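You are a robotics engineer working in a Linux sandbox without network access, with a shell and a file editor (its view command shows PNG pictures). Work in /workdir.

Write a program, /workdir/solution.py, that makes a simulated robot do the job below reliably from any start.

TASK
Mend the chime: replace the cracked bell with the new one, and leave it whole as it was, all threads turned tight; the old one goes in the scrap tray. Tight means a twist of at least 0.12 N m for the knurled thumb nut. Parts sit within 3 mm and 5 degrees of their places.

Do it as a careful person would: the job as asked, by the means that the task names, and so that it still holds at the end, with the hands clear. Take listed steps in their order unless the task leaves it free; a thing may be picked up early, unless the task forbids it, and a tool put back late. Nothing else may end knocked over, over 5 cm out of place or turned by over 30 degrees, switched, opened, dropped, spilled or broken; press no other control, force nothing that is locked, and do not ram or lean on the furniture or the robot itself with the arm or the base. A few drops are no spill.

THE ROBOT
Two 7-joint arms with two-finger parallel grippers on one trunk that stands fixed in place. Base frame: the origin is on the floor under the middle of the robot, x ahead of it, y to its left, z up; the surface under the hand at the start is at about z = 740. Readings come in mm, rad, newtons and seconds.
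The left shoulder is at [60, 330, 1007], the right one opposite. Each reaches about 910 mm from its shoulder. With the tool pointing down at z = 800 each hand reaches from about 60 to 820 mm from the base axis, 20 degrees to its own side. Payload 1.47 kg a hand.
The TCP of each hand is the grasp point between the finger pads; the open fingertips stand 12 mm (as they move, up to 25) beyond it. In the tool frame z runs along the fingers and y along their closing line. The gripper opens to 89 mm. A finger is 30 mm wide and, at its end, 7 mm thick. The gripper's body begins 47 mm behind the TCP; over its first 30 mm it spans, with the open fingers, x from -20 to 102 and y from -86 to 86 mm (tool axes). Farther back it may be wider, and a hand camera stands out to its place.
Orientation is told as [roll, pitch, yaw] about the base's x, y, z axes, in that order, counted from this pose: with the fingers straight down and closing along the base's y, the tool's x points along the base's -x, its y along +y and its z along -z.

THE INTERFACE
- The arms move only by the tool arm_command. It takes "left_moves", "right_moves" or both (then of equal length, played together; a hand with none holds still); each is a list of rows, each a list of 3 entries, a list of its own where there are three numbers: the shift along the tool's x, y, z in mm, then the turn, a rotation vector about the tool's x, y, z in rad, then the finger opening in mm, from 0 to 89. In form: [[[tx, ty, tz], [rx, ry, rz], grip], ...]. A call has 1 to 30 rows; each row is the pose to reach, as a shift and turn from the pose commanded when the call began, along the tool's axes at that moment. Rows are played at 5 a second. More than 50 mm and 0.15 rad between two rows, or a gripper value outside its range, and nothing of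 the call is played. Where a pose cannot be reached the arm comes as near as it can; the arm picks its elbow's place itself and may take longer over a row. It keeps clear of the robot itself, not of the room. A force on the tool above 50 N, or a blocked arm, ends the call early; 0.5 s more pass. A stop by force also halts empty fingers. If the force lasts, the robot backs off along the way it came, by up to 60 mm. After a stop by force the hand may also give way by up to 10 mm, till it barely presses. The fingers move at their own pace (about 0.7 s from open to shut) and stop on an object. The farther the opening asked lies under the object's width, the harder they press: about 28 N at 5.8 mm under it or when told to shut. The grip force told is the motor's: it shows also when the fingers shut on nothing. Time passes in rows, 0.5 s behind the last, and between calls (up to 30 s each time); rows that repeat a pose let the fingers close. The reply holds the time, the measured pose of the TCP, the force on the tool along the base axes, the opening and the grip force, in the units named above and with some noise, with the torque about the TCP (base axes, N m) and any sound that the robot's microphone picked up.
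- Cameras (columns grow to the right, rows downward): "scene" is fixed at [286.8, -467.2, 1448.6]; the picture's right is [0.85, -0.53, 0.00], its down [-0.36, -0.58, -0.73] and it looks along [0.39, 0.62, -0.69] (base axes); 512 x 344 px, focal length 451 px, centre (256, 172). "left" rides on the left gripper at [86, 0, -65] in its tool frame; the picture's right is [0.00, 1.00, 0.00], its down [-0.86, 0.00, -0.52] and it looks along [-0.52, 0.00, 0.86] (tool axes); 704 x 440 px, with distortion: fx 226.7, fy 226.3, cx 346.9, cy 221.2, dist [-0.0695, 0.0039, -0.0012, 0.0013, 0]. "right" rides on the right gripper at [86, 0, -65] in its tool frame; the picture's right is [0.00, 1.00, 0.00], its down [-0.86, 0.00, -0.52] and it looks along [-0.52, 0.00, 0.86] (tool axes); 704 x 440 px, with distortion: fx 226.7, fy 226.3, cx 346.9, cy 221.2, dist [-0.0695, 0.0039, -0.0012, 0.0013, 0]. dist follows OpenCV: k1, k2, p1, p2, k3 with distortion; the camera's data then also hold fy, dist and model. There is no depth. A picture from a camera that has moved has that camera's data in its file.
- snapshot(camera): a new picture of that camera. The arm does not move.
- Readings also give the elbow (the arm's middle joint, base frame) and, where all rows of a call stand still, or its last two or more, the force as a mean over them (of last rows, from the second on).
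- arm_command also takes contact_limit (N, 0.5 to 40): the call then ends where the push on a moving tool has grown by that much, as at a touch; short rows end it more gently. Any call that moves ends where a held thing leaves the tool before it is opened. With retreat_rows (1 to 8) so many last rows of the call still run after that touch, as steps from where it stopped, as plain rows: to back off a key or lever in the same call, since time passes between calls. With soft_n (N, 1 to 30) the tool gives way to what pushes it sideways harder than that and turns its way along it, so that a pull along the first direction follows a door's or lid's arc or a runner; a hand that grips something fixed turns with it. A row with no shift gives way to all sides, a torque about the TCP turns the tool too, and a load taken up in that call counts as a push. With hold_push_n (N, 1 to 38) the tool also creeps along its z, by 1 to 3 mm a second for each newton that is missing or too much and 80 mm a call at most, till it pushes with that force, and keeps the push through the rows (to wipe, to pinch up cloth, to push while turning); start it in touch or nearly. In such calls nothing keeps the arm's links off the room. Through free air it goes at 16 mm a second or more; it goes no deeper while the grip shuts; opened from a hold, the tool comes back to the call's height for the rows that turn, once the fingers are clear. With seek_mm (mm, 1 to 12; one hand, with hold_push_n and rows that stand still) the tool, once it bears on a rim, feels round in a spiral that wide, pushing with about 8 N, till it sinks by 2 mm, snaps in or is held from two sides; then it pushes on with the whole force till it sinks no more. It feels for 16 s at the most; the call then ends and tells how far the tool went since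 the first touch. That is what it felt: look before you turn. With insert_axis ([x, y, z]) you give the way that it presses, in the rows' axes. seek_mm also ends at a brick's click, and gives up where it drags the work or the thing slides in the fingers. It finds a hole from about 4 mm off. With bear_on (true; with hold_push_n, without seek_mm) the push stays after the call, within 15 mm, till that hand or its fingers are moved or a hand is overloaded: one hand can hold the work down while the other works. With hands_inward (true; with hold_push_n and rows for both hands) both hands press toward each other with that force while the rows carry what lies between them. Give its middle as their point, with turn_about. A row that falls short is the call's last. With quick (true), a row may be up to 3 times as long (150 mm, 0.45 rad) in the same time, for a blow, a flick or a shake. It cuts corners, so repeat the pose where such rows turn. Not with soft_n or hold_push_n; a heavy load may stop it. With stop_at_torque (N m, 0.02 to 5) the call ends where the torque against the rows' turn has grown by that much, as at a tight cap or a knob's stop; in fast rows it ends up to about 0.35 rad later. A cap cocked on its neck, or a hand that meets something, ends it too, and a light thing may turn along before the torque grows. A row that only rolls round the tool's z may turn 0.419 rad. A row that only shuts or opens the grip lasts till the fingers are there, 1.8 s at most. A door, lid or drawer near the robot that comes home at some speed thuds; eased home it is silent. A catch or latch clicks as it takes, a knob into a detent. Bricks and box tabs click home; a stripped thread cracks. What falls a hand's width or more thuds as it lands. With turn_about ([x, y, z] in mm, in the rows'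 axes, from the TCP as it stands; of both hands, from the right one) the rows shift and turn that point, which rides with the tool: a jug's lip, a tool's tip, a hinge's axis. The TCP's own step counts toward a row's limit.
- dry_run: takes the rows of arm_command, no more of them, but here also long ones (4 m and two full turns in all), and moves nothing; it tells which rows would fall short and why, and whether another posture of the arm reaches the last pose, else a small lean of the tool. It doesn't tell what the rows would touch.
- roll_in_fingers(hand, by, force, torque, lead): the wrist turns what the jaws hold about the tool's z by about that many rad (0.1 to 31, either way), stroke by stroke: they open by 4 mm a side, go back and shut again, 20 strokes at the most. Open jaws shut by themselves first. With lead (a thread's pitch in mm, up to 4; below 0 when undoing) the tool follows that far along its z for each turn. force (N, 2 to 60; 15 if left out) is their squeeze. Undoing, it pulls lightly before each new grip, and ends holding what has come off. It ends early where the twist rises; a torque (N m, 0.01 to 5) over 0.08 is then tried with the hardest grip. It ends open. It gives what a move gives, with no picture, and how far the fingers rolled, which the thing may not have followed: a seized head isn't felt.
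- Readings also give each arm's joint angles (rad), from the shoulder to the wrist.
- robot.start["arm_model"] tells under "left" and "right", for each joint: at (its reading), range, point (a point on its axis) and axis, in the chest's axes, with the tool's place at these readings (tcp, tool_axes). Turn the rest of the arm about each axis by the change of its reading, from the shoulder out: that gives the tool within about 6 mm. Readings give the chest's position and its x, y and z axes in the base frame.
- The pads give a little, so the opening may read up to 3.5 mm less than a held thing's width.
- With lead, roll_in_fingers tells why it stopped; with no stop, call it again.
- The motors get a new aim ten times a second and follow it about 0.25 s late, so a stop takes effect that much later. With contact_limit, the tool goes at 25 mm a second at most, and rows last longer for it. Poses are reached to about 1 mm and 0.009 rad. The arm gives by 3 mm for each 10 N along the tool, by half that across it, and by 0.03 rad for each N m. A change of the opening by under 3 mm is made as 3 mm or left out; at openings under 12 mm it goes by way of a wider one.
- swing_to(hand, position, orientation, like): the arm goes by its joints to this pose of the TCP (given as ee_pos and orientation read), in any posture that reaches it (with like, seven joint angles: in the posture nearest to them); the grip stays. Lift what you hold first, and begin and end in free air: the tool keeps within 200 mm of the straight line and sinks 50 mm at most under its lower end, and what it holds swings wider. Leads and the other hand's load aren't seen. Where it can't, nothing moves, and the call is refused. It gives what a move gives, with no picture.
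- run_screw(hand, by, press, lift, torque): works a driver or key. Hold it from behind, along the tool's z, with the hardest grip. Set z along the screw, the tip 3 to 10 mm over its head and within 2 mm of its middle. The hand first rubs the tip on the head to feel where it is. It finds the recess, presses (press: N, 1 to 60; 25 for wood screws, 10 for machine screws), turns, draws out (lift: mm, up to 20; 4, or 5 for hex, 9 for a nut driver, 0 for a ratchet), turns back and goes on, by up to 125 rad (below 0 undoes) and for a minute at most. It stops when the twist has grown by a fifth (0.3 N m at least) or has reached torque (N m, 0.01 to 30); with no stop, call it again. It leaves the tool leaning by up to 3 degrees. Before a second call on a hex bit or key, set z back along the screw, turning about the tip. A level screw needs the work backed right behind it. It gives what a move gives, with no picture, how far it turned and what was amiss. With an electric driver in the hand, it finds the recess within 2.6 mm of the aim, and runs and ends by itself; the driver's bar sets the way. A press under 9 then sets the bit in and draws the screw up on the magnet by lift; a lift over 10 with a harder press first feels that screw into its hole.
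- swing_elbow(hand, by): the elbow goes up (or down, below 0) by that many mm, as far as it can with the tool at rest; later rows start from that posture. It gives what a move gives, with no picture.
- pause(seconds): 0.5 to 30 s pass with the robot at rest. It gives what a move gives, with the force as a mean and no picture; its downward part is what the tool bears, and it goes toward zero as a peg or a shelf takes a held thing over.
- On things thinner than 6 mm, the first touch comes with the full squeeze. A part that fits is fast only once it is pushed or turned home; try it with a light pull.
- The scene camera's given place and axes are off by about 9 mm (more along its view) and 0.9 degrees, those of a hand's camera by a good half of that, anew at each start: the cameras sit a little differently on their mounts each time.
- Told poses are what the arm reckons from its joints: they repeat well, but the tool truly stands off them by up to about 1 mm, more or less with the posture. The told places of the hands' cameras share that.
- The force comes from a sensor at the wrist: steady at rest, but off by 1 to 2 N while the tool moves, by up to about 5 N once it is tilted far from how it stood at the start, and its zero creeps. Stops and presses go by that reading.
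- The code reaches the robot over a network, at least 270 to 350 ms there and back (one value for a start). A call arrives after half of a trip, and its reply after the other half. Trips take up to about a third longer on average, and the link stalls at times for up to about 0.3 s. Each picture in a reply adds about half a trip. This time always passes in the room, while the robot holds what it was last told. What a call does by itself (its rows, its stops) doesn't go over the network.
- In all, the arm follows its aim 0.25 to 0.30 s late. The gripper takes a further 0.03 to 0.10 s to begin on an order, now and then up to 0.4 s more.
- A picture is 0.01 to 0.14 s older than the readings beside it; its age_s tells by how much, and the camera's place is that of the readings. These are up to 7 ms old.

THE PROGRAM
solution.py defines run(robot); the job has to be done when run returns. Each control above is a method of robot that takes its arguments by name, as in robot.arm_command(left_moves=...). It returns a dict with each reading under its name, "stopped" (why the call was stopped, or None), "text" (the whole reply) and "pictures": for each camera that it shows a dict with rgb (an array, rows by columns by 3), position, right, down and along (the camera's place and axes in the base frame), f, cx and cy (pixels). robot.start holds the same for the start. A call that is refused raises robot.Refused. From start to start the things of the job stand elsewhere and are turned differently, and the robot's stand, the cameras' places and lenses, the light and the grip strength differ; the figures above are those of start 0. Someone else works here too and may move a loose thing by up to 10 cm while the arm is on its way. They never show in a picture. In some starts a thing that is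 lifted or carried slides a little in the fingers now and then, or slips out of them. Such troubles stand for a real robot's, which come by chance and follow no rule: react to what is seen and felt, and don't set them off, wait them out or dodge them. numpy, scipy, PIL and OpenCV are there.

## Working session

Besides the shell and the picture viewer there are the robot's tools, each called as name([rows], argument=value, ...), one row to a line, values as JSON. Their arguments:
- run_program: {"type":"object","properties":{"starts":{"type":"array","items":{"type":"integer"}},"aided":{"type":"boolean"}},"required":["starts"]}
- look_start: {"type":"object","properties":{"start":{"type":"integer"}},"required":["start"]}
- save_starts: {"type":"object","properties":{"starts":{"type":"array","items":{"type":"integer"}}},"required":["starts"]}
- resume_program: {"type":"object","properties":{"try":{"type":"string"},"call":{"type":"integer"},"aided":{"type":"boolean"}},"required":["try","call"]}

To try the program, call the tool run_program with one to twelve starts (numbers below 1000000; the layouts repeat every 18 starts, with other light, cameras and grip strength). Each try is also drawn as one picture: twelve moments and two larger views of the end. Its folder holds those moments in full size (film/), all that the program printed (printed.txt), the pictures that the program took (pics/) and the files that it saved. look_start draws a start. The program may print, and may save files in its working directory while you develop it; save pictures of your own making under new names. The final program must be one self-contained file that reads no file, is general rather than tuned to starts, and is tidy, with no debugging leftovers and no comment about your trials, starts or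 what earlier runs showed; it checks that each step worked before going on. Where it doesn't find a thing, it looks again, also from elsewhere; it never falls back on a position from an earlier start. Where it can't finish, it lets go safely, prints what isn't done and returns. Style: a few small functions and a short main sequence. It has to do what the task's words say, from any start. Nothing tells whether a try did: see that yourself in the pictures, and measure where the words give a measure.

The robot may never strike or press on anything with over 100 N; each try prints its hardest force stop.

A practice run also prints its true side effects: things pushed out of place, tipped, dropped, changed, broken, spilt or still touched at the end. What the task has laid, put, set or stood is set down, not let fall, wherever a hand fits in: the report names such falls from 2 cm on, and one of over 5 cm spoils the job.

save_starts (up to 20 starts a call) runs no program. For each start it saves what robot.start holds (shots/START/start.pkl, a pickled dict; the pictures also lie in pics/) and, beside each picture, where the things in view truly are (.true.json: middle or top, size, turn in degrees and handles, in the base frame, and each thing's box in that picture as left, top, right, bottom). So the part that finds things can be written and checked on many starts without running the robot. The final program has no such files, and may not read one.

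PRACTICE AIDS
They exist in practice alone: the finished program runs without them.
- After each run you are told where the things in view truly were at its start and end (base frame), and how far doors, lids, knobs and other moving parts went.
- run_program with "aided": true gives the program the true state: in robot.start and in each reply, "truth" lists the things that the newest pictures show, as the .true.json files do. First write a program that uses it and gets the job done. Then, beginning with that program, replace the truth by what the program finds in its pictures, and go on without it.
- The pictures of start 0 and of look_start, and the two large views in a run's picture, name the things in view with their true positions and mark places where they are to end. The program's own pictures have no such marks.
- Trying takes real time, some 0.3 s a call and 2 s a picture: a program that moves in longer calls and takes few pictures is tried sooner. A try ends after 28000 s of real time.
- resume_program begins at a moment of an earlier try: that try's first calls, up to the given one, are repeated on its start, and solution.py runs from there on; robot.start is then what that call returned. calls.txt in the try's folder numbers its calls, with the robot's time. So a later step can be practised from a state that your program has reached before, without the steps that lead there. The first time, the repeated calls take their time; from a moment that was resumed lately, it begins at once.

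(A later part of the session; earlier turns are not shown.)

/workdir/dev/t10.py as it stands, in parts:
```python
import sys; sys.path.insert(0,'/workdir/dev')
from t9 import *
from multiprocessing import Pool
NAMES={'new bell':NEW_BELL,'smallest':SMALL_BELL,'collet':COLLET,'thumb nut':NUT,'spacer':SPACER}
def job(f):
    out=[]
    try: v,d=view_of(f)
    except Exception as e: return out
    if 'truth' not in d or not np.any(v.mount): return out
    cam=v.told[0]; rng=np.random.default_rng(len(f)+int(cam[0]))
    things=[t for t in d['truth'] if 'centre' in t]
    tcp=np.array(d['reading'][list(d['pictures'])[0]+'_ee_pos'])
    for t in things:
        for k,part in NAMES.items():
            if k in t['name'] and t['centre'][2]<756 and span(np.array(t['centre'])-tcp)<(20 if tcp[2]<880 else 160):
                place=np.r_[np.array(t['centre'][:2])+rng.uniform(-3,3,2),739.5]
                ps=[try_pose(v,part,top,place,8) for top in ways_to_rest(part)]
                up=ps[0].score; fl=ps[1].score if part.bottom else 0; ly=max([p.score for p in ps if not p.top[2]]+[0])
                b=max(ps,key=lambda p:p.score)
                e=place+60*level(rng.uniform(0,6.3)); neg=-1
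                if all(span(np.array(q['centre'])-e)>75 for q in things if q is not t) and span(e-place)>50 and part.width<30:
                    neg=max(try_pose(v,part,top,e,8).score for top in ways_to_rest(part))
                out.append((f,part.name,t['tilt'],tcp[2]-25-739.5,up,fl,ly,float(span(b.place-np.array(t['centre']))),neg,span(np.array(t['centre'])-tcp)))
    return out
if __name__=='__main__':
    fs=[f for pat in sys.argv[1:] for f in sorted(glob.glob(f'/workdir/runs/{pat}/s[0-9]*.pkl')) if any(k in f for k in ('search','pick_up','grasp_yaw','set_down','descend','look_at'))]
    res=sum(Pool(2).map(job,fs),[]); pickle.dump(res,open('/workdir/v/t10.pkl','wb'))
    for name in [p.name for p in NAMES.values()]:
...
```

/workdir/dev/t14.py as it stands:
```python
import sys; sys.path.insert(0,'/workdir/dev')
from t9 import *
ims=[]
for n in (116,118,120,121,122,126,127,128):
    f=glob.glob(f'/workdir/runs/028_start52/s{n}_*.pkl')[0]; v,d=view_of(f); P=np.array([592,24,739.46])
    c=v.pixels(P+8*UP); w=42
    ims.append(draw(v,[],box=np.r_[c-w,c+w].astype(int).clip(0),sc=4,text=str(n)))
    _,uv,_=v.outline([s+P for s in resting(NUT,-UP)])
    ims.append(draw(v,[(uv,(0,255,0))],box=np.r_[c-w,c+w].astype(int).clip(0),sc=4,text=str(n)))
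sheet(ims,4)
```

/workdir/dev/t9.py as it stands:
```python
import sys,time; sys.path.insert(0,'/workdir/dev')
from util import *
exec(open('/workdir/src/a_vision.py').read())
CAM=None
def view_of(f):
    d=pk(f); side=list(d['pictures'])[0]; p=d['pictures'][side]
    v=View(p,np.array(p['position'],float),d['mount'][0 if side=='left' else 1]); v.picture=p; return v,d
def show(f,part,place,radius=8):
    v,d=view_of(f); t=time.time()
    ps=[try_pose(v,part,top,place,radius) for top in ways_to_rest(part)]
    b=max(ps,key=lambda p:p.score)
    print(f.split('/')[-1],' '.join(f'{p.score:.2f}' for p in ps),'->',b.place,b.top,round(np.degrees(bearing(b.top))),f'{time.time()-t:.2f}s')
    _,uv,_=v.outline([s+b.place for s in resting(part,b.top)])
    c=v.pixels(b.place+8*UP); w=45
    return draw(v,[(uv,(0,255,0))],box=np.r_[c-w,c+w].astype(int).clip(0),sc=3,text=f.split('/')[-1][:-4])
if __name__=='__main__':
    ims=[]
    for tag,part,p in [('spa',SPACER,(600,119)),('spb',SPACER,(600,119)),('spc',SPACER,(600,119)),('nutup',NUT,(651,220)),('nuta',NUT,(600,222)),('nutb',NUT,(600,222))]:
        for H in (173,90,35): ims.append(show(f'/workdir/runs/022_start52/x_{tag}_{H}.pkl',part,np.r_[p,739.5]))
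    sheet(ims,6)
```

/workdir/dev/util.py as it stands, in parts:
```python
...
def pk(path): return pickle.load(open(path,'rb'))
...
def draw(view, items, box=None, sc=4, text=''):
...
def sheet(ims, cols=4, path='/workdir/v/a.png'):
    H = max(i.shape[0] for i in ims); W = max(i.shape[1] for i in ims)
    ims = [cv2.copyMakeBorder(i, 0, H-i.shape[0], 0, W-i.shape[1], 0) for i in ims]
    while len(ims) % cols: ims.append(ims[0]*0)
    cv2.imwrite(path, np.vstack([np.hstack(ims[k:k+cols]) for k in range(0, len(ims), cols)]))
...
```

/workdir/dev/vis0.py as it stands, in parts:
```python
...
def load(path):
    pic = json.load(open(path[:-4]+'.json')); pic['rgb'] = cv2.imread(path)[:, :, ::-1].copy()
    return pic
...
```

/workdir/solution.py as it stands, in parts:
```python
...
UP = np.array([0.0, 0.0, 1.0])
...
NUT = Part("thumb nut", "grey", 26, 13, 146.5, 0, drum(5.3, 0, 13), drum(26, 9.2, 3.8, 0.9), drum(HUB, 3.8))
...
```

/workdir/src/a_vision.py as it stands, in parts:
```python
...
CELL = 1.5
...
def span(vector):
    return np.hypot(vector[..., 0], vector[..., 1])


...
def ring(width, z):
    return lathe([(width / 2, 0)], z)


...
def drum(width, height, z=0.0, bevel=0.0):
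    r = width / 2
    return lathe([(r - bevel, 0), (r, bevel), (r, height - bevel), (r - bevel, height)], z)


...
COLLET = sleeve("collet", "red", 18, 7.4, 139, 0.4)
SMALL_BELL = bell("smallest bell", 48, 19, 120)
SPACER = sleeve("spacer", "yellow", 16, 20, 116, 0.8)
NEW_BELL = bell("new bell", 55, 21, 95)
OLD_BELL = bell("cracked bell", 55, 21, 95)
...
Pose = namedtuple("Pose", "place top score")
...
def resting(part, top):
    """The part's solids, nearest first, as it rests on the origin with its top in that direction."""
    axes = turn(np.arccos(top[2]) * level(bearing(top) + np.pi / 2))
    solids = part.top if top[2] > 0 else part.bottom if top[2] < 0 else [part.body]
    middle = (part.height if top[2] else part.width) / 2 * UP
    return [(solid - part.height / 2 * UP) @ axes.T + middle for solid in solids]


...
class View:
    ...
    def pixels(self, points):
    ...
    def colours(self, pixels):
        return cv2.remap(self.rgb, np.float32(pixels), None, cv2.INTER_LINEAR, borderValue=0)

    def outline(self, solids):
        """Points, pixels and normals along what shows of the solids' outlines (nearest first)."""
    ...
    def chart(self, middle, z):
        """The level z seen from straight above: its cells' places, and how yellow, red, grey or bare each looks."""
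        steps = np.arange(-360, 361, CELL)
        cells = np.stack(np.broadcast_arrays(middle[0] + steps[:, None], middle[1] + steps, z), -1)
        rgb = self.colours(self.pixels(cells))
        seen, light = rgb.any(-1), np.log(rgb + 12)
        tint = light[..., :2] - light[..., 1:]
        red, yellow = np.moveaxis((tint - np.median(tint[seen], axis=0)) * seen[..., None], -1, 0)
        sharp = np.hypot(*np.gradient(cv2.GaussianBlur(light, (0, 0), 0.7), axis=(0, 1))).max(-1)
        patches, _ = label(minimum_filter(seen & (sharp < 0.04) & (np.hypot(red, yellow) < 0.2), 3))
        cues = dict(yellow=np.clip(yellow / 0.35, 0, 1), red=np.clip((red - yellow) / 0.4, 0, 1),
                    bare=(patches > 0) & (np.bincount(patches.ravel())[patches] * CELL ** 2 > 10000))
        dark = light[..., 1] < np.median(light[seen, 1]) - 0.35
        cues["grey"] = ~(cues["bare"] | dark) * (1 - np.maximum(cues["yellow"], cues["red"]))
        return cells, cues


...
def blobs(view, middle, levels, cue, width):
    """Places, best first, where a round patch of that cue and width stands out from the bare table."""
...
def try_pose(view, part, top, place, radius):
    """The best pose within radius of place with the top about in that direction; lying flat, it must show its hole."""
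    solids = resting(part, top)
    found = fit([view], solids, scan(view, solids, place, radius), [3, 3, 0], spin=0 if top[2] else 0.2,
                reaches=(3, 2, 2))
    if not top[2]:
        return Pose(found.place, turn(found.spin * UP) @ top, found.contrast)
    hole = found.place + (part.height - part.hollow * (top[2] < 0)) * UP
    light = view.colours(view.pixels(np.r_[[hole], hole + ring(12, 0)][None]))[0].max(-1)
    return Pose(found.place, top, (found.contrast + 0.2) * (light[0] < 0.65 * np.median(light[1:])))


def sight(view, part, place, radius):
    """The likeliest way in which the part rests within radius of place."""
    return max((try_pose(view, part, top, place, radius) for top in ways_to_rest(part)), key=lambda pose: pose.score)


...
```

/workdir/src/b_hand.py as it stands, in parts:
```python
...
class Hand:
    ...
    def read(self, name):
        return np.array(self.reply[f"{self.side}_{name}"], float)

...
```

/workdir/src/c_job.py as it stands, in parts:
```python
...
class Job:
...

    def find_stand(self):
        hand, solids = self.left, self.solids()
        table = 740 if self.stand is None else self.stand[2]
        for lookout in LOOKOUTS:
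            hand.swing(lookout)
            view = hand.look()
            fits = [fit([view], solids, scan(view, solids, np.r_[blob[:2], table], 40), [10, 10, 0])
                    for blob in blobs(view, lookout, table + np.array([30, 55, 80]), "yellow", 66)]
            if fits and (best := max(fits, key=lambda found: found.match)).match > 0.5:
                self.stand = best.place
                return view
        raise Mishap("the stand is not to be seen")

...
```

```bash
cd /workdir; cat > dev/t15.py <<'EOF'
import sys; sys.path.insert(0,'/workdir/dev')
from t10 import *
res=pickle.load(open('/workdir/v/t10.pkl','rb')); ims=[]
r=[x for x in res if x[1]=='thumb nut' and x[2]<20 and 20<x[3]<60]
r.sort(key=lambda x:x[4]-x[5])
for x in r[:6]+r[-2:]:
    v,d=view_of(x[0]); tcp=np.array(d['reading'][list(d['pictures'])[0]+'_ee_pos'])
    t=min([t for t in d['truth'] if x[1] in t['name'] and t['centre'][2]<756],key=lambda t:span(np.array(t['centre'])-tcp))
    P=np.r_[t['centre'][:2],739.5]; c=v.pixels(P+8*UP); w=34
    ims.append(draw(v,[],box=np.r_[c-w,c+w].astype(int).clip(0),sc=4,text=x[0].split('/')[-2]))
    for top in (UP,-UP):
        p=try_pose(v,NUT,top,P,8)
        _,uv,_=v.outline([s+p.place for s in resting(NUT,top)])
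        ims.append(draw(v,[(uv,(0,255,0))],box=np.r_[c-w,c+w].astype(int).clip(0),sc=4,text=f'{p.score:.2f}'))
sheet(ims,6)
EOF
python dev/t15.py; cat dev/util.py
```

```text
import pickle, glob, cv2, numpy as np, json
def pk(path): return pickle.load(open(path,'rb'))
def pic(path): return list(pk(path)['pictures'].values())[0]
def one(run,name): return sorted(glob.glob(f'/workdir/runs/{run}/s*_{name}.pkl'))
def draw(view, items, box=None, sc=4, text=''):
    if box is None:
        a = np.vstack([i[0] for i in items]); box = np.r_[a.min(0)-12, a.max(0)+12].astype(int).clip(0, None)
    box=np.array(box)
    im = cv2.resize(np.ascontiguousarray(view.picture['rgb'][box[1]:box[3], box[0]:box[2], ::-1]), None, fx=sc, fy=sc, interpolation=cv2.INTER_CUBIC)
    for q, col in items:
        for u in q: cv2.circle(im, tuple(int(v) for v in np.round(((u-box[:2]+0.5)*sc-0.5)*16)), 16, col, -1, cv2.LINE_AA, 4)
    im=cv2.rotate(im, cv2.ROTATE_180); cv2.putText(im,text,(2,12),0,0.42,(0,255,255),1)
    return im
def sheet(ims, cols=4, path='/workdir/v/a.png'):
    H = max(i.shape[0] for i in ims); W = max(i.shape[1] for i in ims)
    ims = [cv2.copyMakeBorder(i, 0, H-i.shape[0], 0, W-i.shape[1], 0) for i in ims]
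    while len(ims) % cols: ims.append(ims[0]*0)
    cv2.imwrite(path, np.vstack([np.hstack(ims[k:k+cols]) for k in range(0, len(ims), cols)]))
def truth(path,name):
    c=[t for t in pk(path)['truth'] if name in t['name']]
    p=np.array(pk(path)['reading'].get('left_ee_pos'))
    c.sort(key=lambda t: np.linalg.norm(np.array(t.get('centre',t.get('top')))-p))
    return c[0] if c else None
np.set_printoptions(precision=2,suppress=True,linewidth=170)
```

View /workdir/v/a.png

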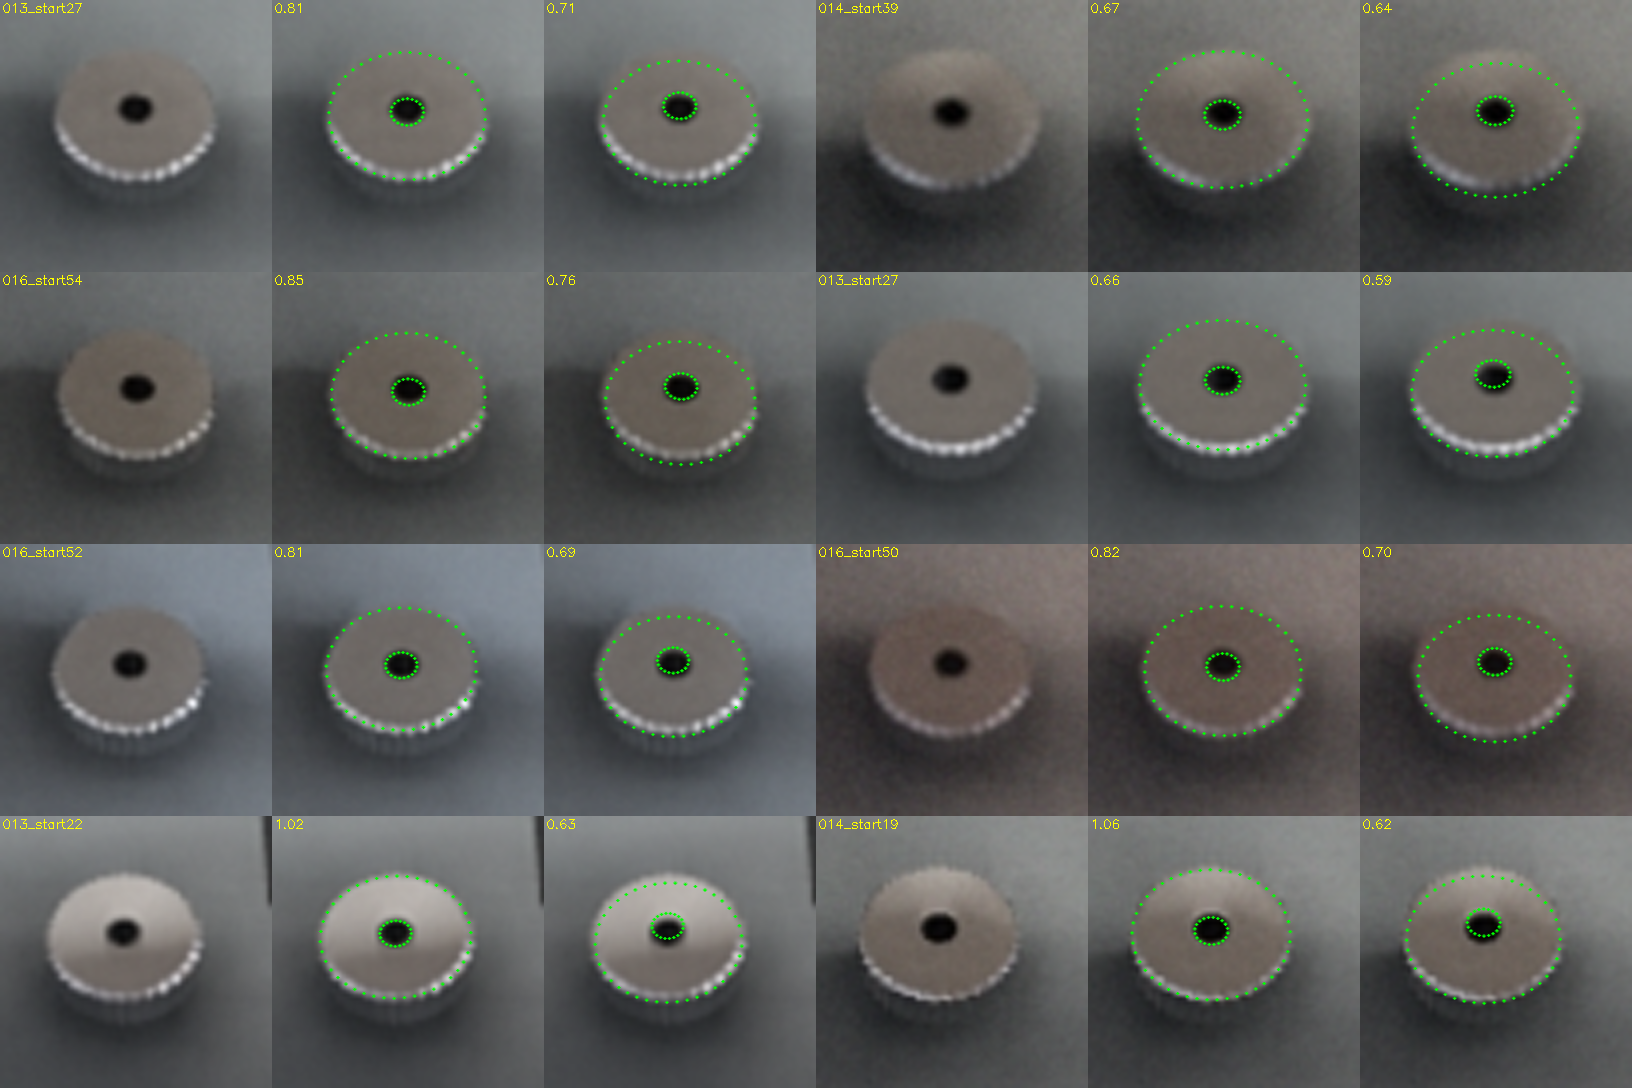

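```bash
cd /workdir; python dev/t14.py
```

```text
(no output)
```

View /workdir/v/a.png

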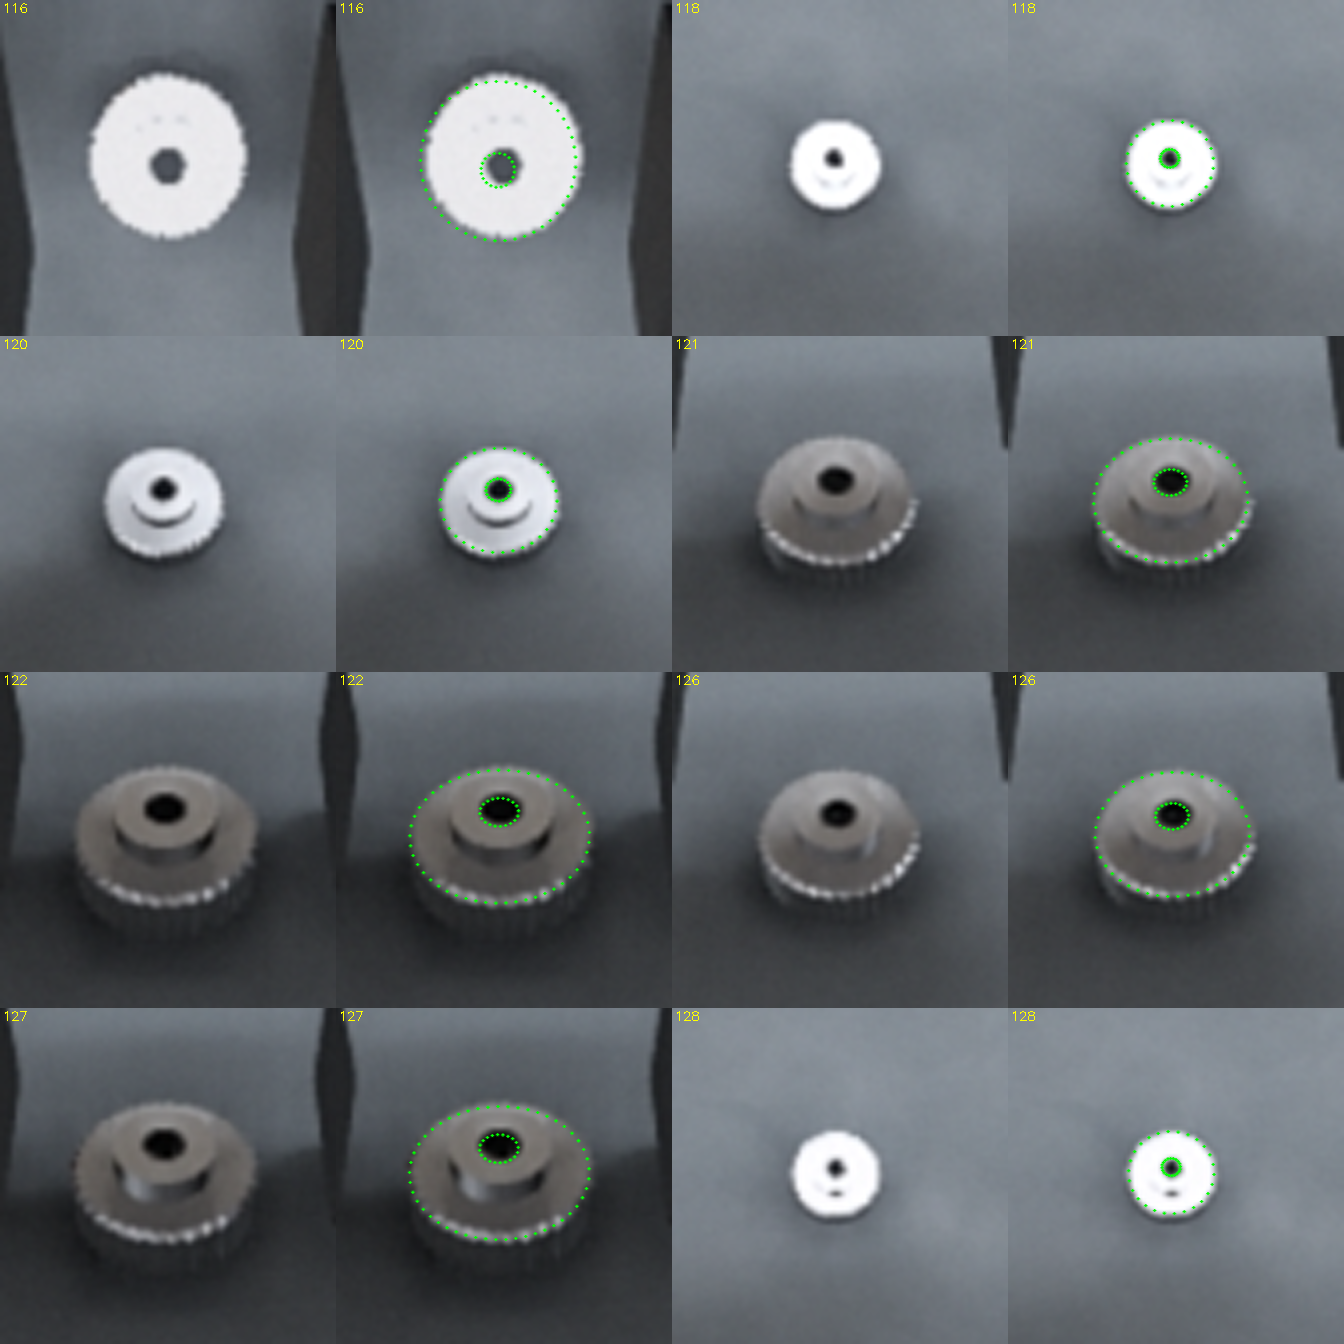

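```bash
cd /workdir; cat > dev/t16.py <<'EOF'
import sys; sys.path.insert(0,'/workdir/dev')
from t10 import *
import dataclasses
res=pickle.load(open('/workdir/v/t10.pkl','rb'))
r=[x for x in res if x[1]=='thumb nut' and abs(x[2]-90)>60 and x[3]<120]
H=ring(5.3,0); F=ring(25.2,4.1)
V={'base':[H,F],'hubring':[H,ring(14,0),F],'hubdrum':[H,drum(14,4),F],'hubfoot':[H,ring(14,4),F]}
def one_(x):
    v,d=view_of(x[0]); tcp=np.array(d['reading'][list(d['pictures'])[0]+'_ee_pos'])
    t=min([t for t in d['truth'] if x[1] in t['name'] and t['centre'][2]<756],key=lambda t:span(np.array(t['centre'])-tcp))
    P=np.r_[t['centre'][:2]+np.array([1.3,-1.7]),739.5]
    return [x[2],x[3],try_pose(v,NUT,UP,P,8).score]+[try_pose(v,dataclasses.replace(NUT,bottom=b),-UP,P,8).score for b in V.values()]
a=np.array(Pool(2).map(one_,r))
for tilt in (0,180):
  for lo,hi in ((-10,20),(20,60),(60,120)):
    s=a[(abs(a[:,0]-tilt)<30)&(a[:,1]>lo)&(a[:,1]<=hi)]
    m=(s[:,2:3]-s[:,3:])*(1 if tilt==0 else -1)
    print(tilt,lo,len(s),'min',m.min(0),'med',np.median(m,0),'flipped score min',s[:,3:].min(0))
EOF
python dev/t16.py
```

```text
0 -10 14 min [0.1  0.18 0.68 0.3 ] med [0.83 0.83 0.84 0.84] flipped score min [0. 0. 0. 0.]
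0 20 30 min [0.04 0.18 0.16 0.14] med [0.24 0.37 0.35 0.35] flipped score min [0.54 0.   0.45 0.46]
0 60 15 min [0.11 0.31 0.31 0.31] med [0.23 0.43 0.43 0.41] flipped score min [0.82 0.62 0.64 0.69]
180 -10 3 min [0.92 0.88 0.89 0.86] med [0.93 0.9  0.9  0.89] flipped score min [0.92 0.88 0.89 0.86]
180 20 4 min [0.34 0.07 0.07 0.08] med [0.88 0.81 0.77 0.78] flipped score min [0.87 0.81 0.75 0.77]
180 60 3 min [0.25 0.11 0.13 0.15] med [0.27 0.12 0.13 0.15] flipped score min [1.13 0.98 1.01 1.02]
```

```bash
cd /workdir; python - <<'EOF'
import re
s=open('src/a_vision.py').read()
s=s.replace("""    return Pose(found.place, top, (found.contrast + 0.2) * (light[0] < 0.65 * np.median(light[1:])))""","""    bonus = 0.2 if top[2] > 0 else 0.08
    return Pose(found.place, top, (found.contrast + bonus) * (light[0] < 0.65 * np.median(light[1:])))""")
open('src/a_vision.py','w').write(s)
EOF
cat > dev/t17.py <<'EOF'
import sys; sys.path.insert(0,'/workdir/dev')
from t9 import *
from multiprocessing import Pool
NAMES={'new bell':NEW_BELL,'smallest':SMALL_BELL,'collet':COLLET,'thumb nut':NUT,'spacer':SPACER}
STANDS=np.array([(620,40),(670,-10),(720,90),(670,90)],float)
def job(f):
    out=[]
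    v,d=view_of(f)
    if 'truth' not in d or not np.any(v.mount): return out
    things=[t for t in d['truth'] if 'centre' in t]
    st=[t for t in things if 'stand' in t['name'] and 'chime' in t['name']]
    S=np.r_[st[0]['centre'][:2],739.5] if st else STAND_OF[f.split('/')[-2]]
    for k,part in NAMES.items():
        mine=[t for t in things if k in t['name'] and t['centre'][2]<756 and span(np.array(t['centre'])-S)>45]
        bl=blobs(v,S,[S[2]+0.6*part.height],part.cue,part.width); hit=False
        for n,(b,bs) in enumerate(zip(bl,blobs.scores)):
            if span(b-S)<45: continue
            p=sight(v,part,np.r_[b[:2],S[2]],10)
            near=min(things,key=lambda t:span(np.array(t['centre'])-p.place)); dd=span(np.array(near['centre'])-p.place)
            true=any(span(np.array(t['centre'])-p.place)<8 for t in mine); hit|=true
            out.append(dict(f=f,part=part.name,true=true,blob=bs,rank=n,score=p.score,top=p.top[2],rel=p.place-S,near=near['name'],dd=dd,dist=span(p.place-v.told[0]),place=p.place,nz=near['centre'][2]))
        for t in mine:
            if not hit: out.append(dict(f=f,part=part.name,true=None,rel=np.array(t['centre'])-S,dist=span(np.array(t['centre'])-v.told[0]),tilt=t['tilt'],place=np.array(t['centre'])))
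    return out
STAND_OF={}
for f in glob.glob('/workdir/runs/0[12]*/s00[1-6]*.pkl')+glob.glob('/workdir/runs/0[2-9]*/s0[12]*.pkl'):
    r=f.split('/')[-2]
    if r in STAND_OF: continue
    for t in pk(f).get('truth',[]):
        if 'centre' in t and 'stand' in t['name'] and 'chime' in t['name']: STAND_OF[r]=np.r_[t['centre'][:2],739.5]
if __name__=='__main__':
    fs=[f for pat in sys.argv[1:] for f in sorted(glob.glob(f'/workdir/runs/{pat}/s[0-9]*.pkl')) if any(k in f for k in ('search','find_stand'))]
    print(len(fs))
    res=sum(Pool(2).map(job,fs),[]); pickle.dump(res,open('/workdir/v/t17.pkl','wb'))
EOF
python - <<'EOF'
import pickle,glob
d=pickle.load(open(sorted(glob.glob('/workdir/runs/016_start52/s001*.pkl'))[0],'rb'))
for t in d['truth']: print(t['name'],t.get('centre'),t.get('size'))
EOF
```

```text
largest bell [720.0, 90.0, 773.0] [76.0, 76.0, 28.0]
second largest bell [720.0, 90.0, 797.0] [69.0, 69.0, 25.0]
middle bell [720.0, 90.0, 821.0] [62.0, 62.0, 23.0]
new bell [621.0, -126.0, 751.0] [55.0, 55.0, 21.0]
smallest bell [720.0, 90.0, 869.0] [48.0, 48.0, 19.0]
red fibre collet [720.0, 90.0, 883.0] [18.0, 18.0, 8.0]
knurled thumb nut [720.0, 90.0, 893.0] [26.0, 26.0, 13.0]
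cracked bell [720.0, 90.0, 845.0] [55.0, 55.0, 21.0]
scrap None [124.0, 104.0]
warning wheel [593.0, -368.0, 777.0] [27.0, 27.0, 54.0]
bell stand [720.0, 90.0, 820.0] [110.0, 110.0, 160.0]
great wheel [655.0, -403.0, 777.0] [48.0, 48.0, 54.0]
front plate with pillars [720.0, -560.0, 782.0] [136.0, 104.0, 52.0]
pin wheel [655.0, -333.0, 777.0] [36.0, 36.0, 54.0]
fly arbor [593.0, -298.0, 777.0] [20.0, 12.0, 54.0]
strike train block [625.0, -355.0, 748.0] [160.0, 124.0, 16.0]
```

```bash
cd /workdir; sed -i "s/'stand' in t\['name'\] and 'chime' in t\['name'\]/'bell stand' in t['name']/" dev/t17.py; time python dev/t17.py '01[3-6]*' '02[3-8]*'; cat > dev/t18.py <<'EOF'
import pickle,numpy as np,collections
np.set_printoptions(precision=2,suppress=True,linewidth=170)
res=pickle.load(open('/workdir/v/t17.pkl','rb'))
for name in dict.fromkeys(x['part'] for x in res):
    r=[x for x in res if x['part']==name]
    T=[x for x in r if x['true']]; M=[x for x in r if x['true'] is None]
    F=[x for x in r if x['true'] is False and x['score']>0.55]
    print('==',name,'true',len(T),'missed',len(M),'(near',sum(x['dist']<200 for x in M),') false>0.55',len(F))
    for flat in (1,0):
        t=[x for x in T if abs(x['top'])>0.5] if flat else [x for x in T if abs(x['top'])<0.5]
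        if t: print('  true flat' if flat else '  true lying',len(t),'blob pct',np.percentile([x['blob'] for x in t],[0,2,10,50]),'score',np.percentile([x['score'] for x in t],[0,2,10,50]),'rank max',max(x['rank'] for x in t))
    g=collections.defaultdict(list)
    for x in F: g[(x['near'] if x['dd']<15 else 'none',round(x['top']),'held' if x['dd']<15 and x['nz']>760 else '')].append(x)
    for k,v in g.items(): print('  false',k,len(v),'blob',np.percentile([x['blob'] for x in v],[50,90,100]),'score',np.percentile([x['score'] for x in v],[50,90,100]))
EOF
python dev/t18.py
```

```text
175multiprocessing.pool.RemoteTraceback: 
"""
Traceback (most recent call last):
  File "/workdir/dev/t17.py", line 19, in job
    near=min(things,key=lambda t:span(np.array(t['centre'])-p.place)); dd=span(np.array(near['centre'])-p.place)
ValueError: min() iterable argument is empty
"""

The above exception was the direct cause of the following exception:

Traceback (most recent call last):
  File "/workdir/dev/t17.py", line 34, in <module>
    res=sum(Pool(2).map(job,fs),[]); pickle.dump(res,open('/workdir/v/t17.pkl','wb'))
            ~~~~~~~~~~~^^^^^^^^
ValueError: min() iterable argument is empty

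real	2m59.696s
user	5m20.486s
sys	0m10.499s
Traceback (most recent call last):
  File "/workdir/dev/t18.py", line 3, in <module>
    res=pickle.load(open('/workdir/v/t17.pkl','rb'))
                    ~~~~^^^^^^^^^^^^^^^^^^^^^^^^^^^
FileNotFoundError: [Errno 2] No such file or directory: '/workdir/v/t17.pkl'
```

```bash
cd /workdir; sed -i "s/    st=\[t for t in things if/    if not things: return out\n    st=[t for t in things if/" dev/t17.py; export OMP_NUM_THREADS=1 OPENBLAS_NUM_THREADS=1; time python dev/t17.py '01[3-6]*' '02[3-8]*'; python dev/t18.py
```

```text
175
== new bell true 59 missed 16 (near 0 ) false>0.55 64
  true flat 59 blob pct [0.98 1.28 1.72 1.85] score [0.86 0.92 0.93 1.08] rank max 2
  false ('smallest bell', 1, '') 10 blob [1.78 1.83 1.84] score [0.57 0.6  0.67]
  false ('cracked bell', 1, '') 54 blob [0.72 0.76 0.79] score [1.11 1.15 1.17]
== smallest bell true 95 missed 9 (near 8 ) false>0.55 115
  true flat 95 blob pct [1.16 1.23 1.46 1.9 ] score [0.7  0.78 0.96 1.11] rank max 2
  false ('new bell', 1, '') 35 blob [1.88 1.94 1.94] score [0.76 1.   1.05]
  false ('cracked bell', 1, '') 54 blob [0.74 0.76 0.85] score [0.73 0.78 0.82]
  false ('none', 1, '') 4 blob [1.12 1.18 1.18] score [0.57 0.64 0.68]
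  false ('new bell', -1, '') 21 blob [1.7  1.81 1.92] score [0.75 0.78 0.8 ]
  false ('none', -1, '') 1 blob [0.95 0.95 0.95] score [0.58 0.58 0.58]
== collet true 112 missed 12 (near 4 ) false>0.55 587
  true flat 110 blob pct [1.28 1.38 1.68 1.83] score [0.69 1.05 1.14 1.2 ] rank max 1
  true lying 2 blob pct [1.5  1.5  1.51 1.58] score [1. 1. 1. 1.] rank max 0
  false ('none', 0, '') 585 blob [0.96 1.42 1.66] score [0.65 0.95 1.  ]
  false ('none', 1, '') 2 blob [0.94 0.99 1.01] score [0.62 0.63 0.63]
== thumb nut true 141 missed 12 (near 11 ) false>0.55 902
  true flat 138 blob pct [1.12 1.17 1.65 1.86] score [0.72 0.92 1.02 1.2 ] rank max 11
  true lying 3 blob pct [1.08 1.08 1.09 1.12] score [0.37 0.37 0.38 0.4 ] rank max 6
  false ('none', 0, '') 852 blob [1.17 1.5  1.82] score [0.65 0.79 0.94]
  false ('boxwood spacer', 0, '') 9 blob [1.51 1.57 1.58] score [0.64 0.67 0.7 ]
  false ('none', 1, '') 31 blob [1.22 1.52 1.72] score [0.74 0.97 1.1 ]
  false ('boxwood spacer', -1, '') 4 blob [1.47 1.55 1.58] score [0.61 0.62 0.62]
  false ('none', -1, '') 4 blob [1.38 1.61 1.68] score [0.7  0.72 0.73]
  false ('boxwood spacer', 1, '') 2 blob [1.54 1.55 1.55] score [0.73 0.73 0.74]
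== spacer true 63 missed 12 (near 9 ) false>0.55 1048
  true flat 56 blob pct [1.16 1.26 1.46 1.66] score [0.97 1.   1.05 1.1 ] rank max 0
  true lying 7 blob pct [0.96 1.04 1.38 1.73] score [0.37 0.41 0.56 0.74] rank max 3
  false ('none', 0, '') 858 blob [0.86 1.05 1.3 ] score [0.65 0.78 0.96]
  false ('smallest bell', 0, '') 84 blob [0.98 1.   1.05] score [0.62 0.7  0.77]
  false ('none', 1, '') 32 blob [0.92 1.06 1.2 ] score [0.87 0.94 0.96]
  false ('smallest bell', 1, '') 51 blob [0.99 1.01 1.05] score [0.74 0.81 0.86]
  false ('new bell', 0, '') 21 blob [0.97 1.01 1.06] score [0.64 0.71 0.8 ]
  false ('chime leaflet', 0, 'held') 1 blob [0.86 0.86 0.86] score [0.78 0.78 0.78]
  false ('new bell', 1, '') 1 blob [0.77 0.77 0.77] score [0.92 0.92 0.92]
real	2m54.852s
user	5m29.763s
sys	0m10.312s
```

```bash
cd /workdir; cat > dev/t19.py <<'EOF'
import sys; sys.path.insert(0,'/workdir/dev')
from t9 import *
res=pickle.load(open('/workdir/v/t17.pkl','rb')); ims=[]
rng=np.random.default_rng(1)
for name in ('collet','thumb nut','spacer'):
    F=[x for x in res if x['part']==name and x['true'] is False and x['score']>0.55 and x['blob']>float(sys.argv[1])]
    F.sort(key=lambda x:-x['score']-x['blob']); print(name,len(F))
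    seen=[]; 
    for x in F:
        if any(span(x['rel']-s)<25 for s in seen): continue
        seen.append(x['rel'])
        v,d=view_of(x['f']); c=v.pixels(x['place']+8*UP); w=40
        box=np.r_[c-w,c+w].astype(int).clip(0)
        if box[2]-box[0]<10 or box[3]-box[1]<10 or box[0]>690 or box[1]>430: continue
        ims.append(draw(v,[([c],(0,255,0))],box=box,sc=2,text=f"{name[:3]} {x['blob']:.1f} {x['score']:.2f} {x['top']:.0f}"))
        cv2.putText(ims[-1],f"{x['rel'][0]:.0f},{x['rel'][1]:.0f}",(2,28),0,0.42,(0,255,255),1)
        if len(seen)==20: break
sheet(ims,10)
EOF
python dev/t19.py 0.7
```

```text
collet 587
thumb nut 902
spacer 1048
```

View /workdir/v/a.png

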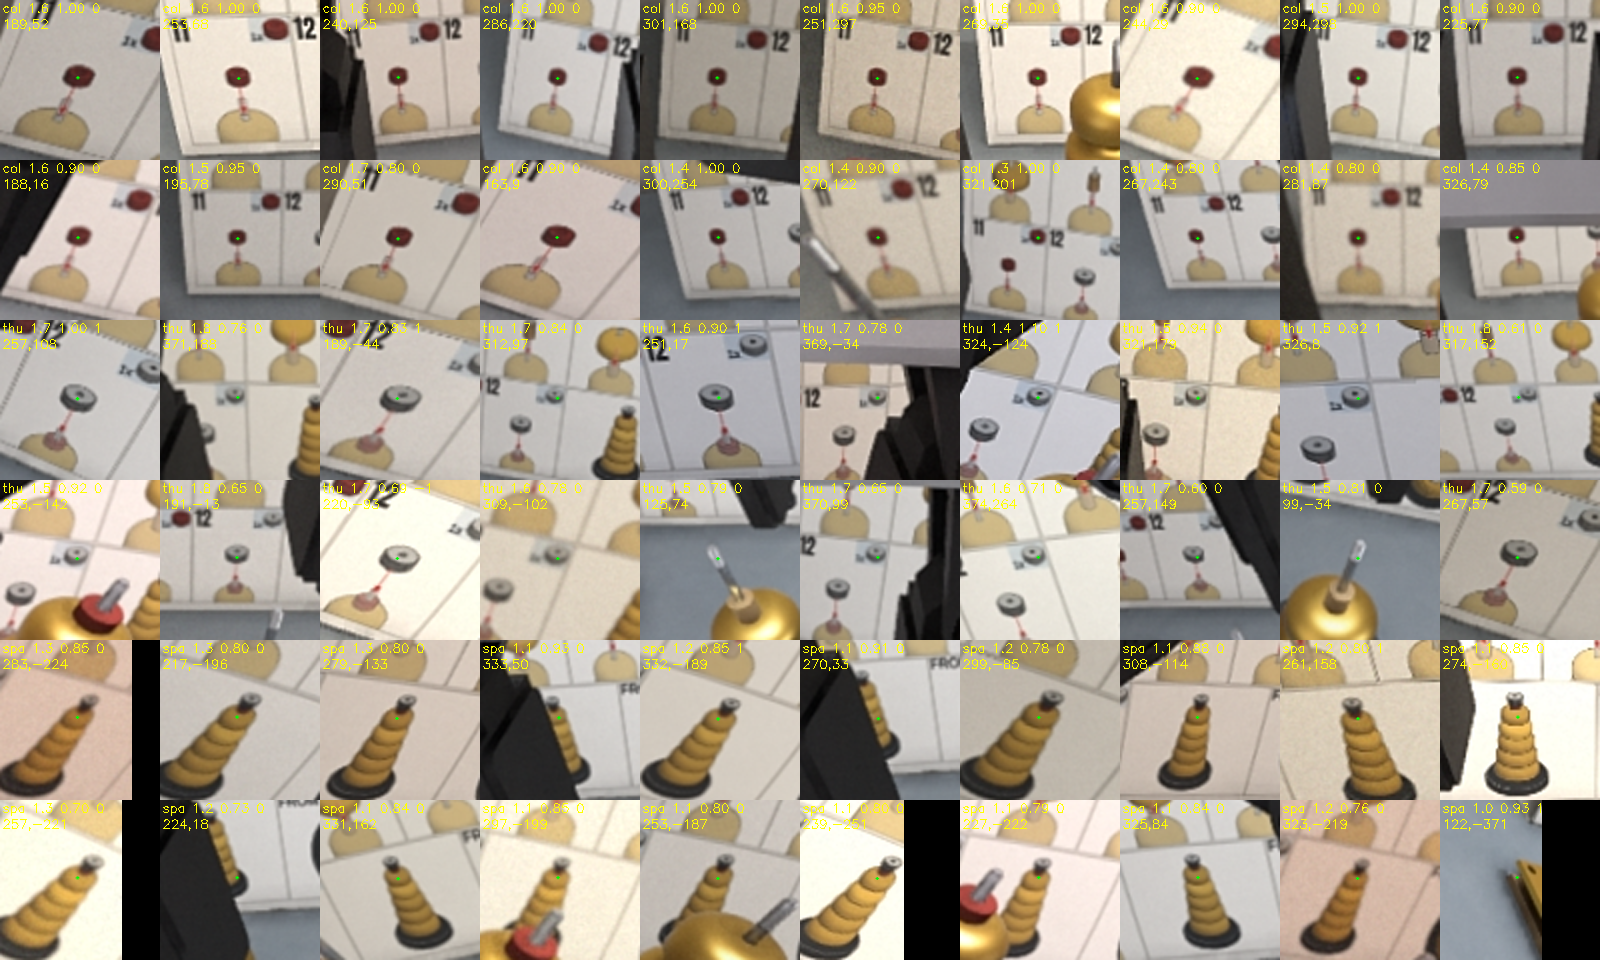

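```bash
cd /workdir; cat > dev/t20.py <<'EOF'
import sys; sys.path.insert(0,'/workdir/dev')
from t17 import *
fs=[f for pat in sys.argv[1:] for f in sorted(glob.glob(f'/workdir/runs/{pat}/s[0-9]*.pkl')) if any(k in f for k in ('search','find_stand','park'))]
rng=np.random.default_rng(0); ims=[]
for f in rng.permutation(fs)[:15]:
    v,d=view_of(f); S=STAND_OF[f.split('/')[-2]]
    cells,cues=v.chart(S,S[2]+8); rgb=v.colours(v.pixels(cells))
    light=np.log(rgb+12)[...,1]; seen=rgb.any(-1); med=np.median(light[seen])
    p,n=label(cues['bare']); print(f.split('/')[-2],[(int((p==k).sum()*2.25/1000),round(float(light[p==k].mean()-med),2),round(float(np.percentile(light[p==k],99)-med),2)) for k in range(1,n+1)])
    im=np.uint8(rgb[...,::-1]).copy(); im[cues['bare']]=(im[cues['bare']]*[0.7,1,0.7]).astype(np.uint8)
    ims.append(cv2.resize(im[::-1,::-1],(330,330),interpolation=cv2.INTER_AREA))
sheet(ims,5)
EOF
python dev/t20.py '01[3-6]*'
```

```text
013_start19 [(157, -0.04, 0.14), (24, 0.43, 0.45), (18, 0.43, 0.45)]
016_start51 [(179, 0.03, 0.21), (40, 0.52, 0.56), (13, -0.13, 0.03)]
016_start44 [(175, 0.04, 0.18), (35, 0.54, 0.6), (20, -0.24, -0.12)]
016_start50 [(198, 0.03, 0.17), (14, -0.17, 0.04), (22, 0.53, 0.57), (15, 0.51, 0.56)]
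016_start52 [(10, 0.0, 0.09), (247, -0.02, 0.12), (31, 0.37, 0.46)]
014_start39 [(175, 0.12, 0.29), (28, 0.58, 0.64), (16, 0.55, 0.61)]
016_start50 [(224, 0.02, 0.18), (17, 0.54, 0.58), (15, 0.52, 0.58)]
014_start19 [(196, -0.0, 0.18), (42, 0.49, 0.54)]
014_start39 [(185, -0.01, 0.19), (50, 0.46, 0.53)]
016_start52 [(23, 0.16, 0.26), (200, 0.1, 0.25), (12, 0.58, 0.62)]
013_start29 [(16, 0.16, 0.46), (234, -0.01, 0.08), (13, -0.93, -0.86), (28, 0.36, 0.43)]
016_start44 [(244, -0.05, 0.12), (43, 0.48, 0.55)]
016_start49 [(218, 0.01, 0.14), (14, 0.36, 0.41)]
014_start44 [(243, -0.05, 0.12), (40, 0.48, 0.56)]
016_start49 [(248, -0.06, 0.09), (35, 0.35, 0.42)]
```

View /workdir/v/a.png

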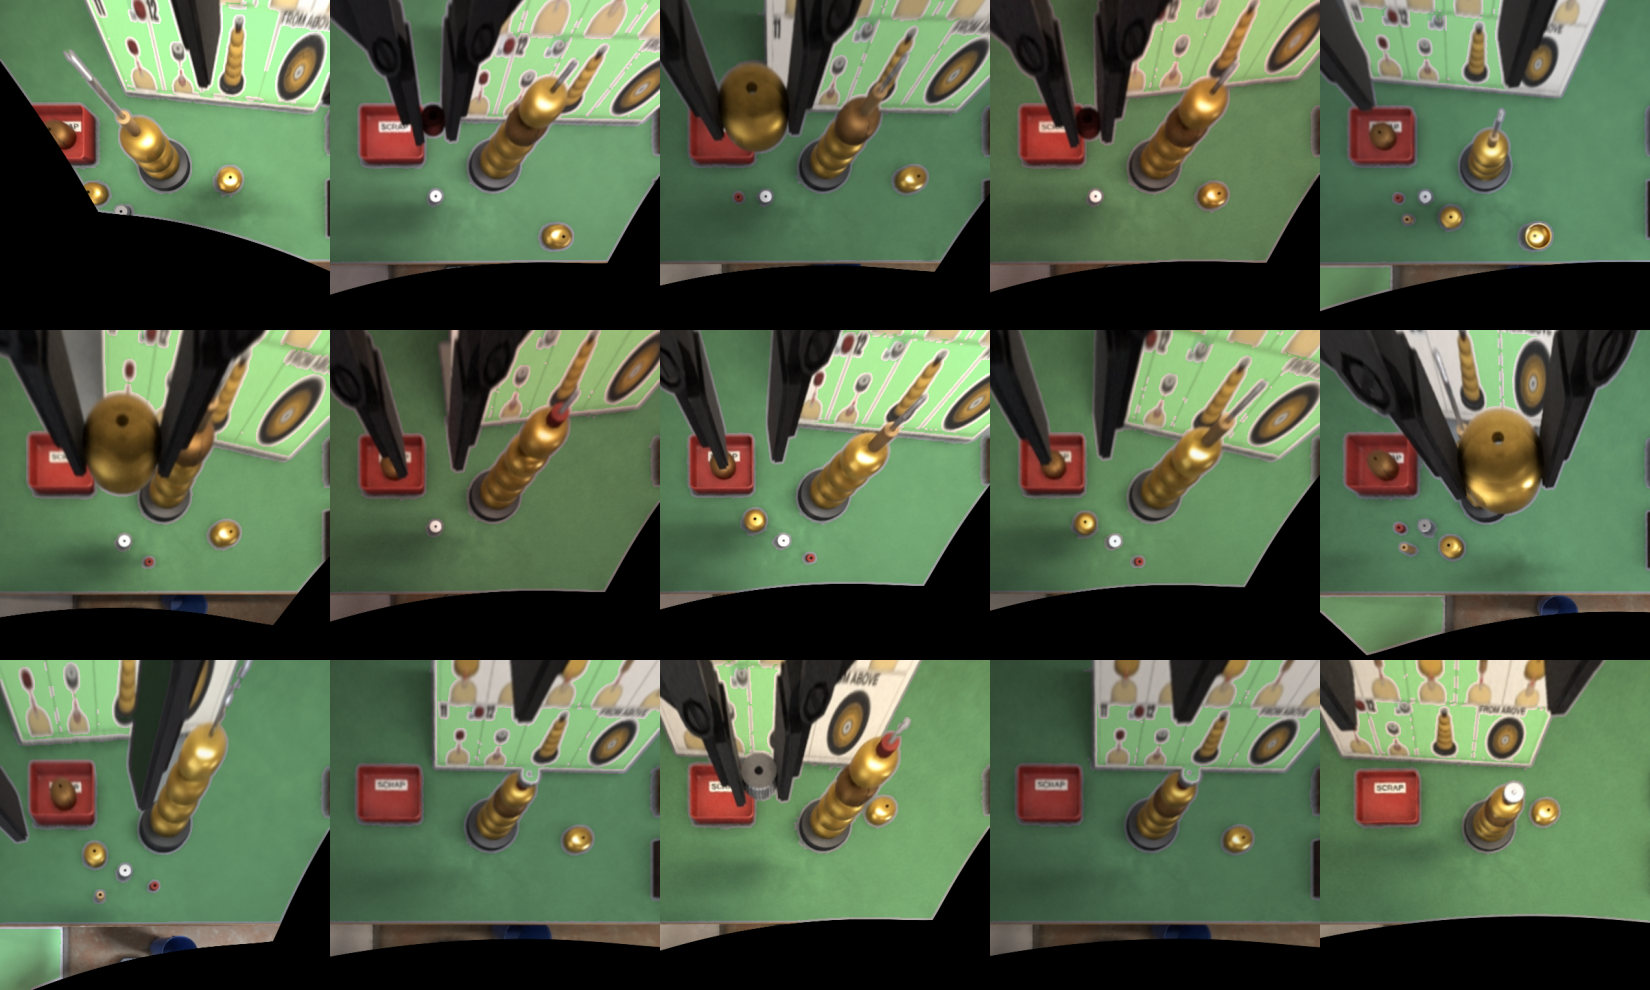

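```bash
cd /workdir; python - <<'EOF'
s=open('src/a_vision.py').read()
s=s.replace("""bare=(patches > 0) & (np.bincount(patches.ravel())[patches] * CELL ** 2 > 10000))""","""bare=patches == 1 + np.argmax(np.bincount(patches.ravel(), minlength=2)[1:]))""")
open('src/a_vision.py','w').write(s)
s=open('dev/t17.py').read()
s=s.replace("if span(b-S)<45: continue","if span(b-S)<45 or max(648.8-np.hypot(span(b-[60,y,0])-75.9,5) for y in (330,-330))<-105: continue")
s=s.replace("if not hit:","if not hit and span(np.array(t['centre'])-S)<400:")
open('dev/t17.py','w').write(s)
EOF
export OMP_NUM_THREADS=1 OPENBLAS_NUM_THREADS=1; time python dev/t17.py '01[3-6]*' '02[3-8]*'; python dev/t18.py; python dev/t19.py 0.7
```

```text
175
== new bell true 59 missed 16 (near 0 ) false>0.55 65
  true flat 59 blob pct [0.98 1.28 1.72 1.85] score [0.86 0.92 0.93 1.08] rank max 1
  false ('smallest bell', 1, '') 10 blob [1.78 1.83 1.84] score [0.57 0.6  0.67]
  false ('cracked bell', 1, '') 55 blob [0.72 0.76 0.79] score [1.11 1.15 1.17]
== smallest bell true 95 missed 9 (near 8 ) false>0.55 113
  true flat 95 blob pct [1.16 1.23 1.46 1.9 ] score [0.7  0.78 0.96 1.11] rank max 1
  false ('new bell', 1, '') 35 blob [1.88 1.94 1.94] score [0.76 1.   1.05]
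  false ('cracked bell', 1, '') 54 blob [0.74 0.76 0.85] score [0.73 0.78 0.82]
  false ('none', 1, '') 2 blob [1.02 1.05 1.06] score [0.61 0.66 0.68]
  false ('new bell', -1, '') 21 blob [1.7  1.81 1.92] score [0.75 0.78 0.8 ]
  false ('none', -1, '') 1 blob [0.95 0.95 0.95] score [0.58 0.58 0.58]
== collet true 112 missed 12 (near 4 ) false>0.55 403
  true flat 110 blob pct [1.28 1.38 1.68 1.83] score [0.69 1.05 1.14 1.2 ] rank max 0
  true lying 2 blob pct [1.5  1.5  1.51 1.58] score [1. 1. 1. 1.] rank max 0
  false ('none', 0, '') 401 blob [0.89 1.03 1.21] score [0.63 0.71 0.95]
  false ('none', 1, '') 2 blob [0.94 0.99 1.01] score [0.62 0.63 0.63]
== thumb nut true 142 missed 11 (near 10 ) false>0.55 436
  true flat 139 blob pct [1.12 1.17 1.61 1.86] score [0.72 0.92 1.02 1.2 ] rank max 5
  true lying 3 blob pct [1.08 1.08 1.09 1.12] score [0.37 0.37 0.38 0.4 ] rank max 0
  false ('none', 0, '') 371 blob [0.93 1.43 1.56] score [0.62 0.77 0.91]
  false ('boxwood spacer', 0, '') 15 blob [1.43 1.56 1.58] score [0.6  0.66 0.7 ]
  false ('none', 1, '') 38 blob [0.97 1.36 1.45] score [0.66 0.73 0.82]
  false ('boxwood spacer', -1, '') 5 blob [1.47 1.54 1.58] score [0.61 0.62 0.62]
  false ('none', -1, '') 2 blob [1.38 1.44 1.46] score [0.72 0.73 0.73]
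  false ('boxwood spacer', 1, '') 4 blob [1.25 1.54 1.55] score [0.73 0.73 0.74]
  false ('red fibre collet', -1, '') 1 blob [0.95 0.95 0.95] score [0.6 0.6 0.6]
== spacer true 63 missed 12 (near 9 ) false>0.55 520
  true flat 56 blob pct [1.16 1.26 1.46 1.66] score [0.97 1.   1.05 1.1 ] rank max 0
  true lying 7 blob pct [0.96 1.04 1.38 1.73] score [0.37 0.41 0.56 0.74] rank max 2
  false ('smallest bell', 0, '') 84 blob [0.98 1.   1.05] score [0.62 0.7  0.77]
  false ('none', 0, '') 334 blob [0.89 1.01 1.14] score [0.63 0.72 0.82]
  false ('smallest bell', 1, '') 51 blob [0.99 1.01 1.05] score [0.74 0.81 0.86]
  false ('new bell', 0, '') 21 blob [0.97 1.01 1.06] score [0.64 0.71 0.8 ]
  false ('none', 1, '') 27 blob [0.9  1.05 1.06] score [0.88 0.95 0.96]
  false ('new bell', 1, '') 3 blob [0.76 0.77 0.77] score [0.92 0.94 0.94]
collet 403
thumb nut 436
spacer 520
real	1m59.387s
user	3m42.494s
sys	0m10.579s
```

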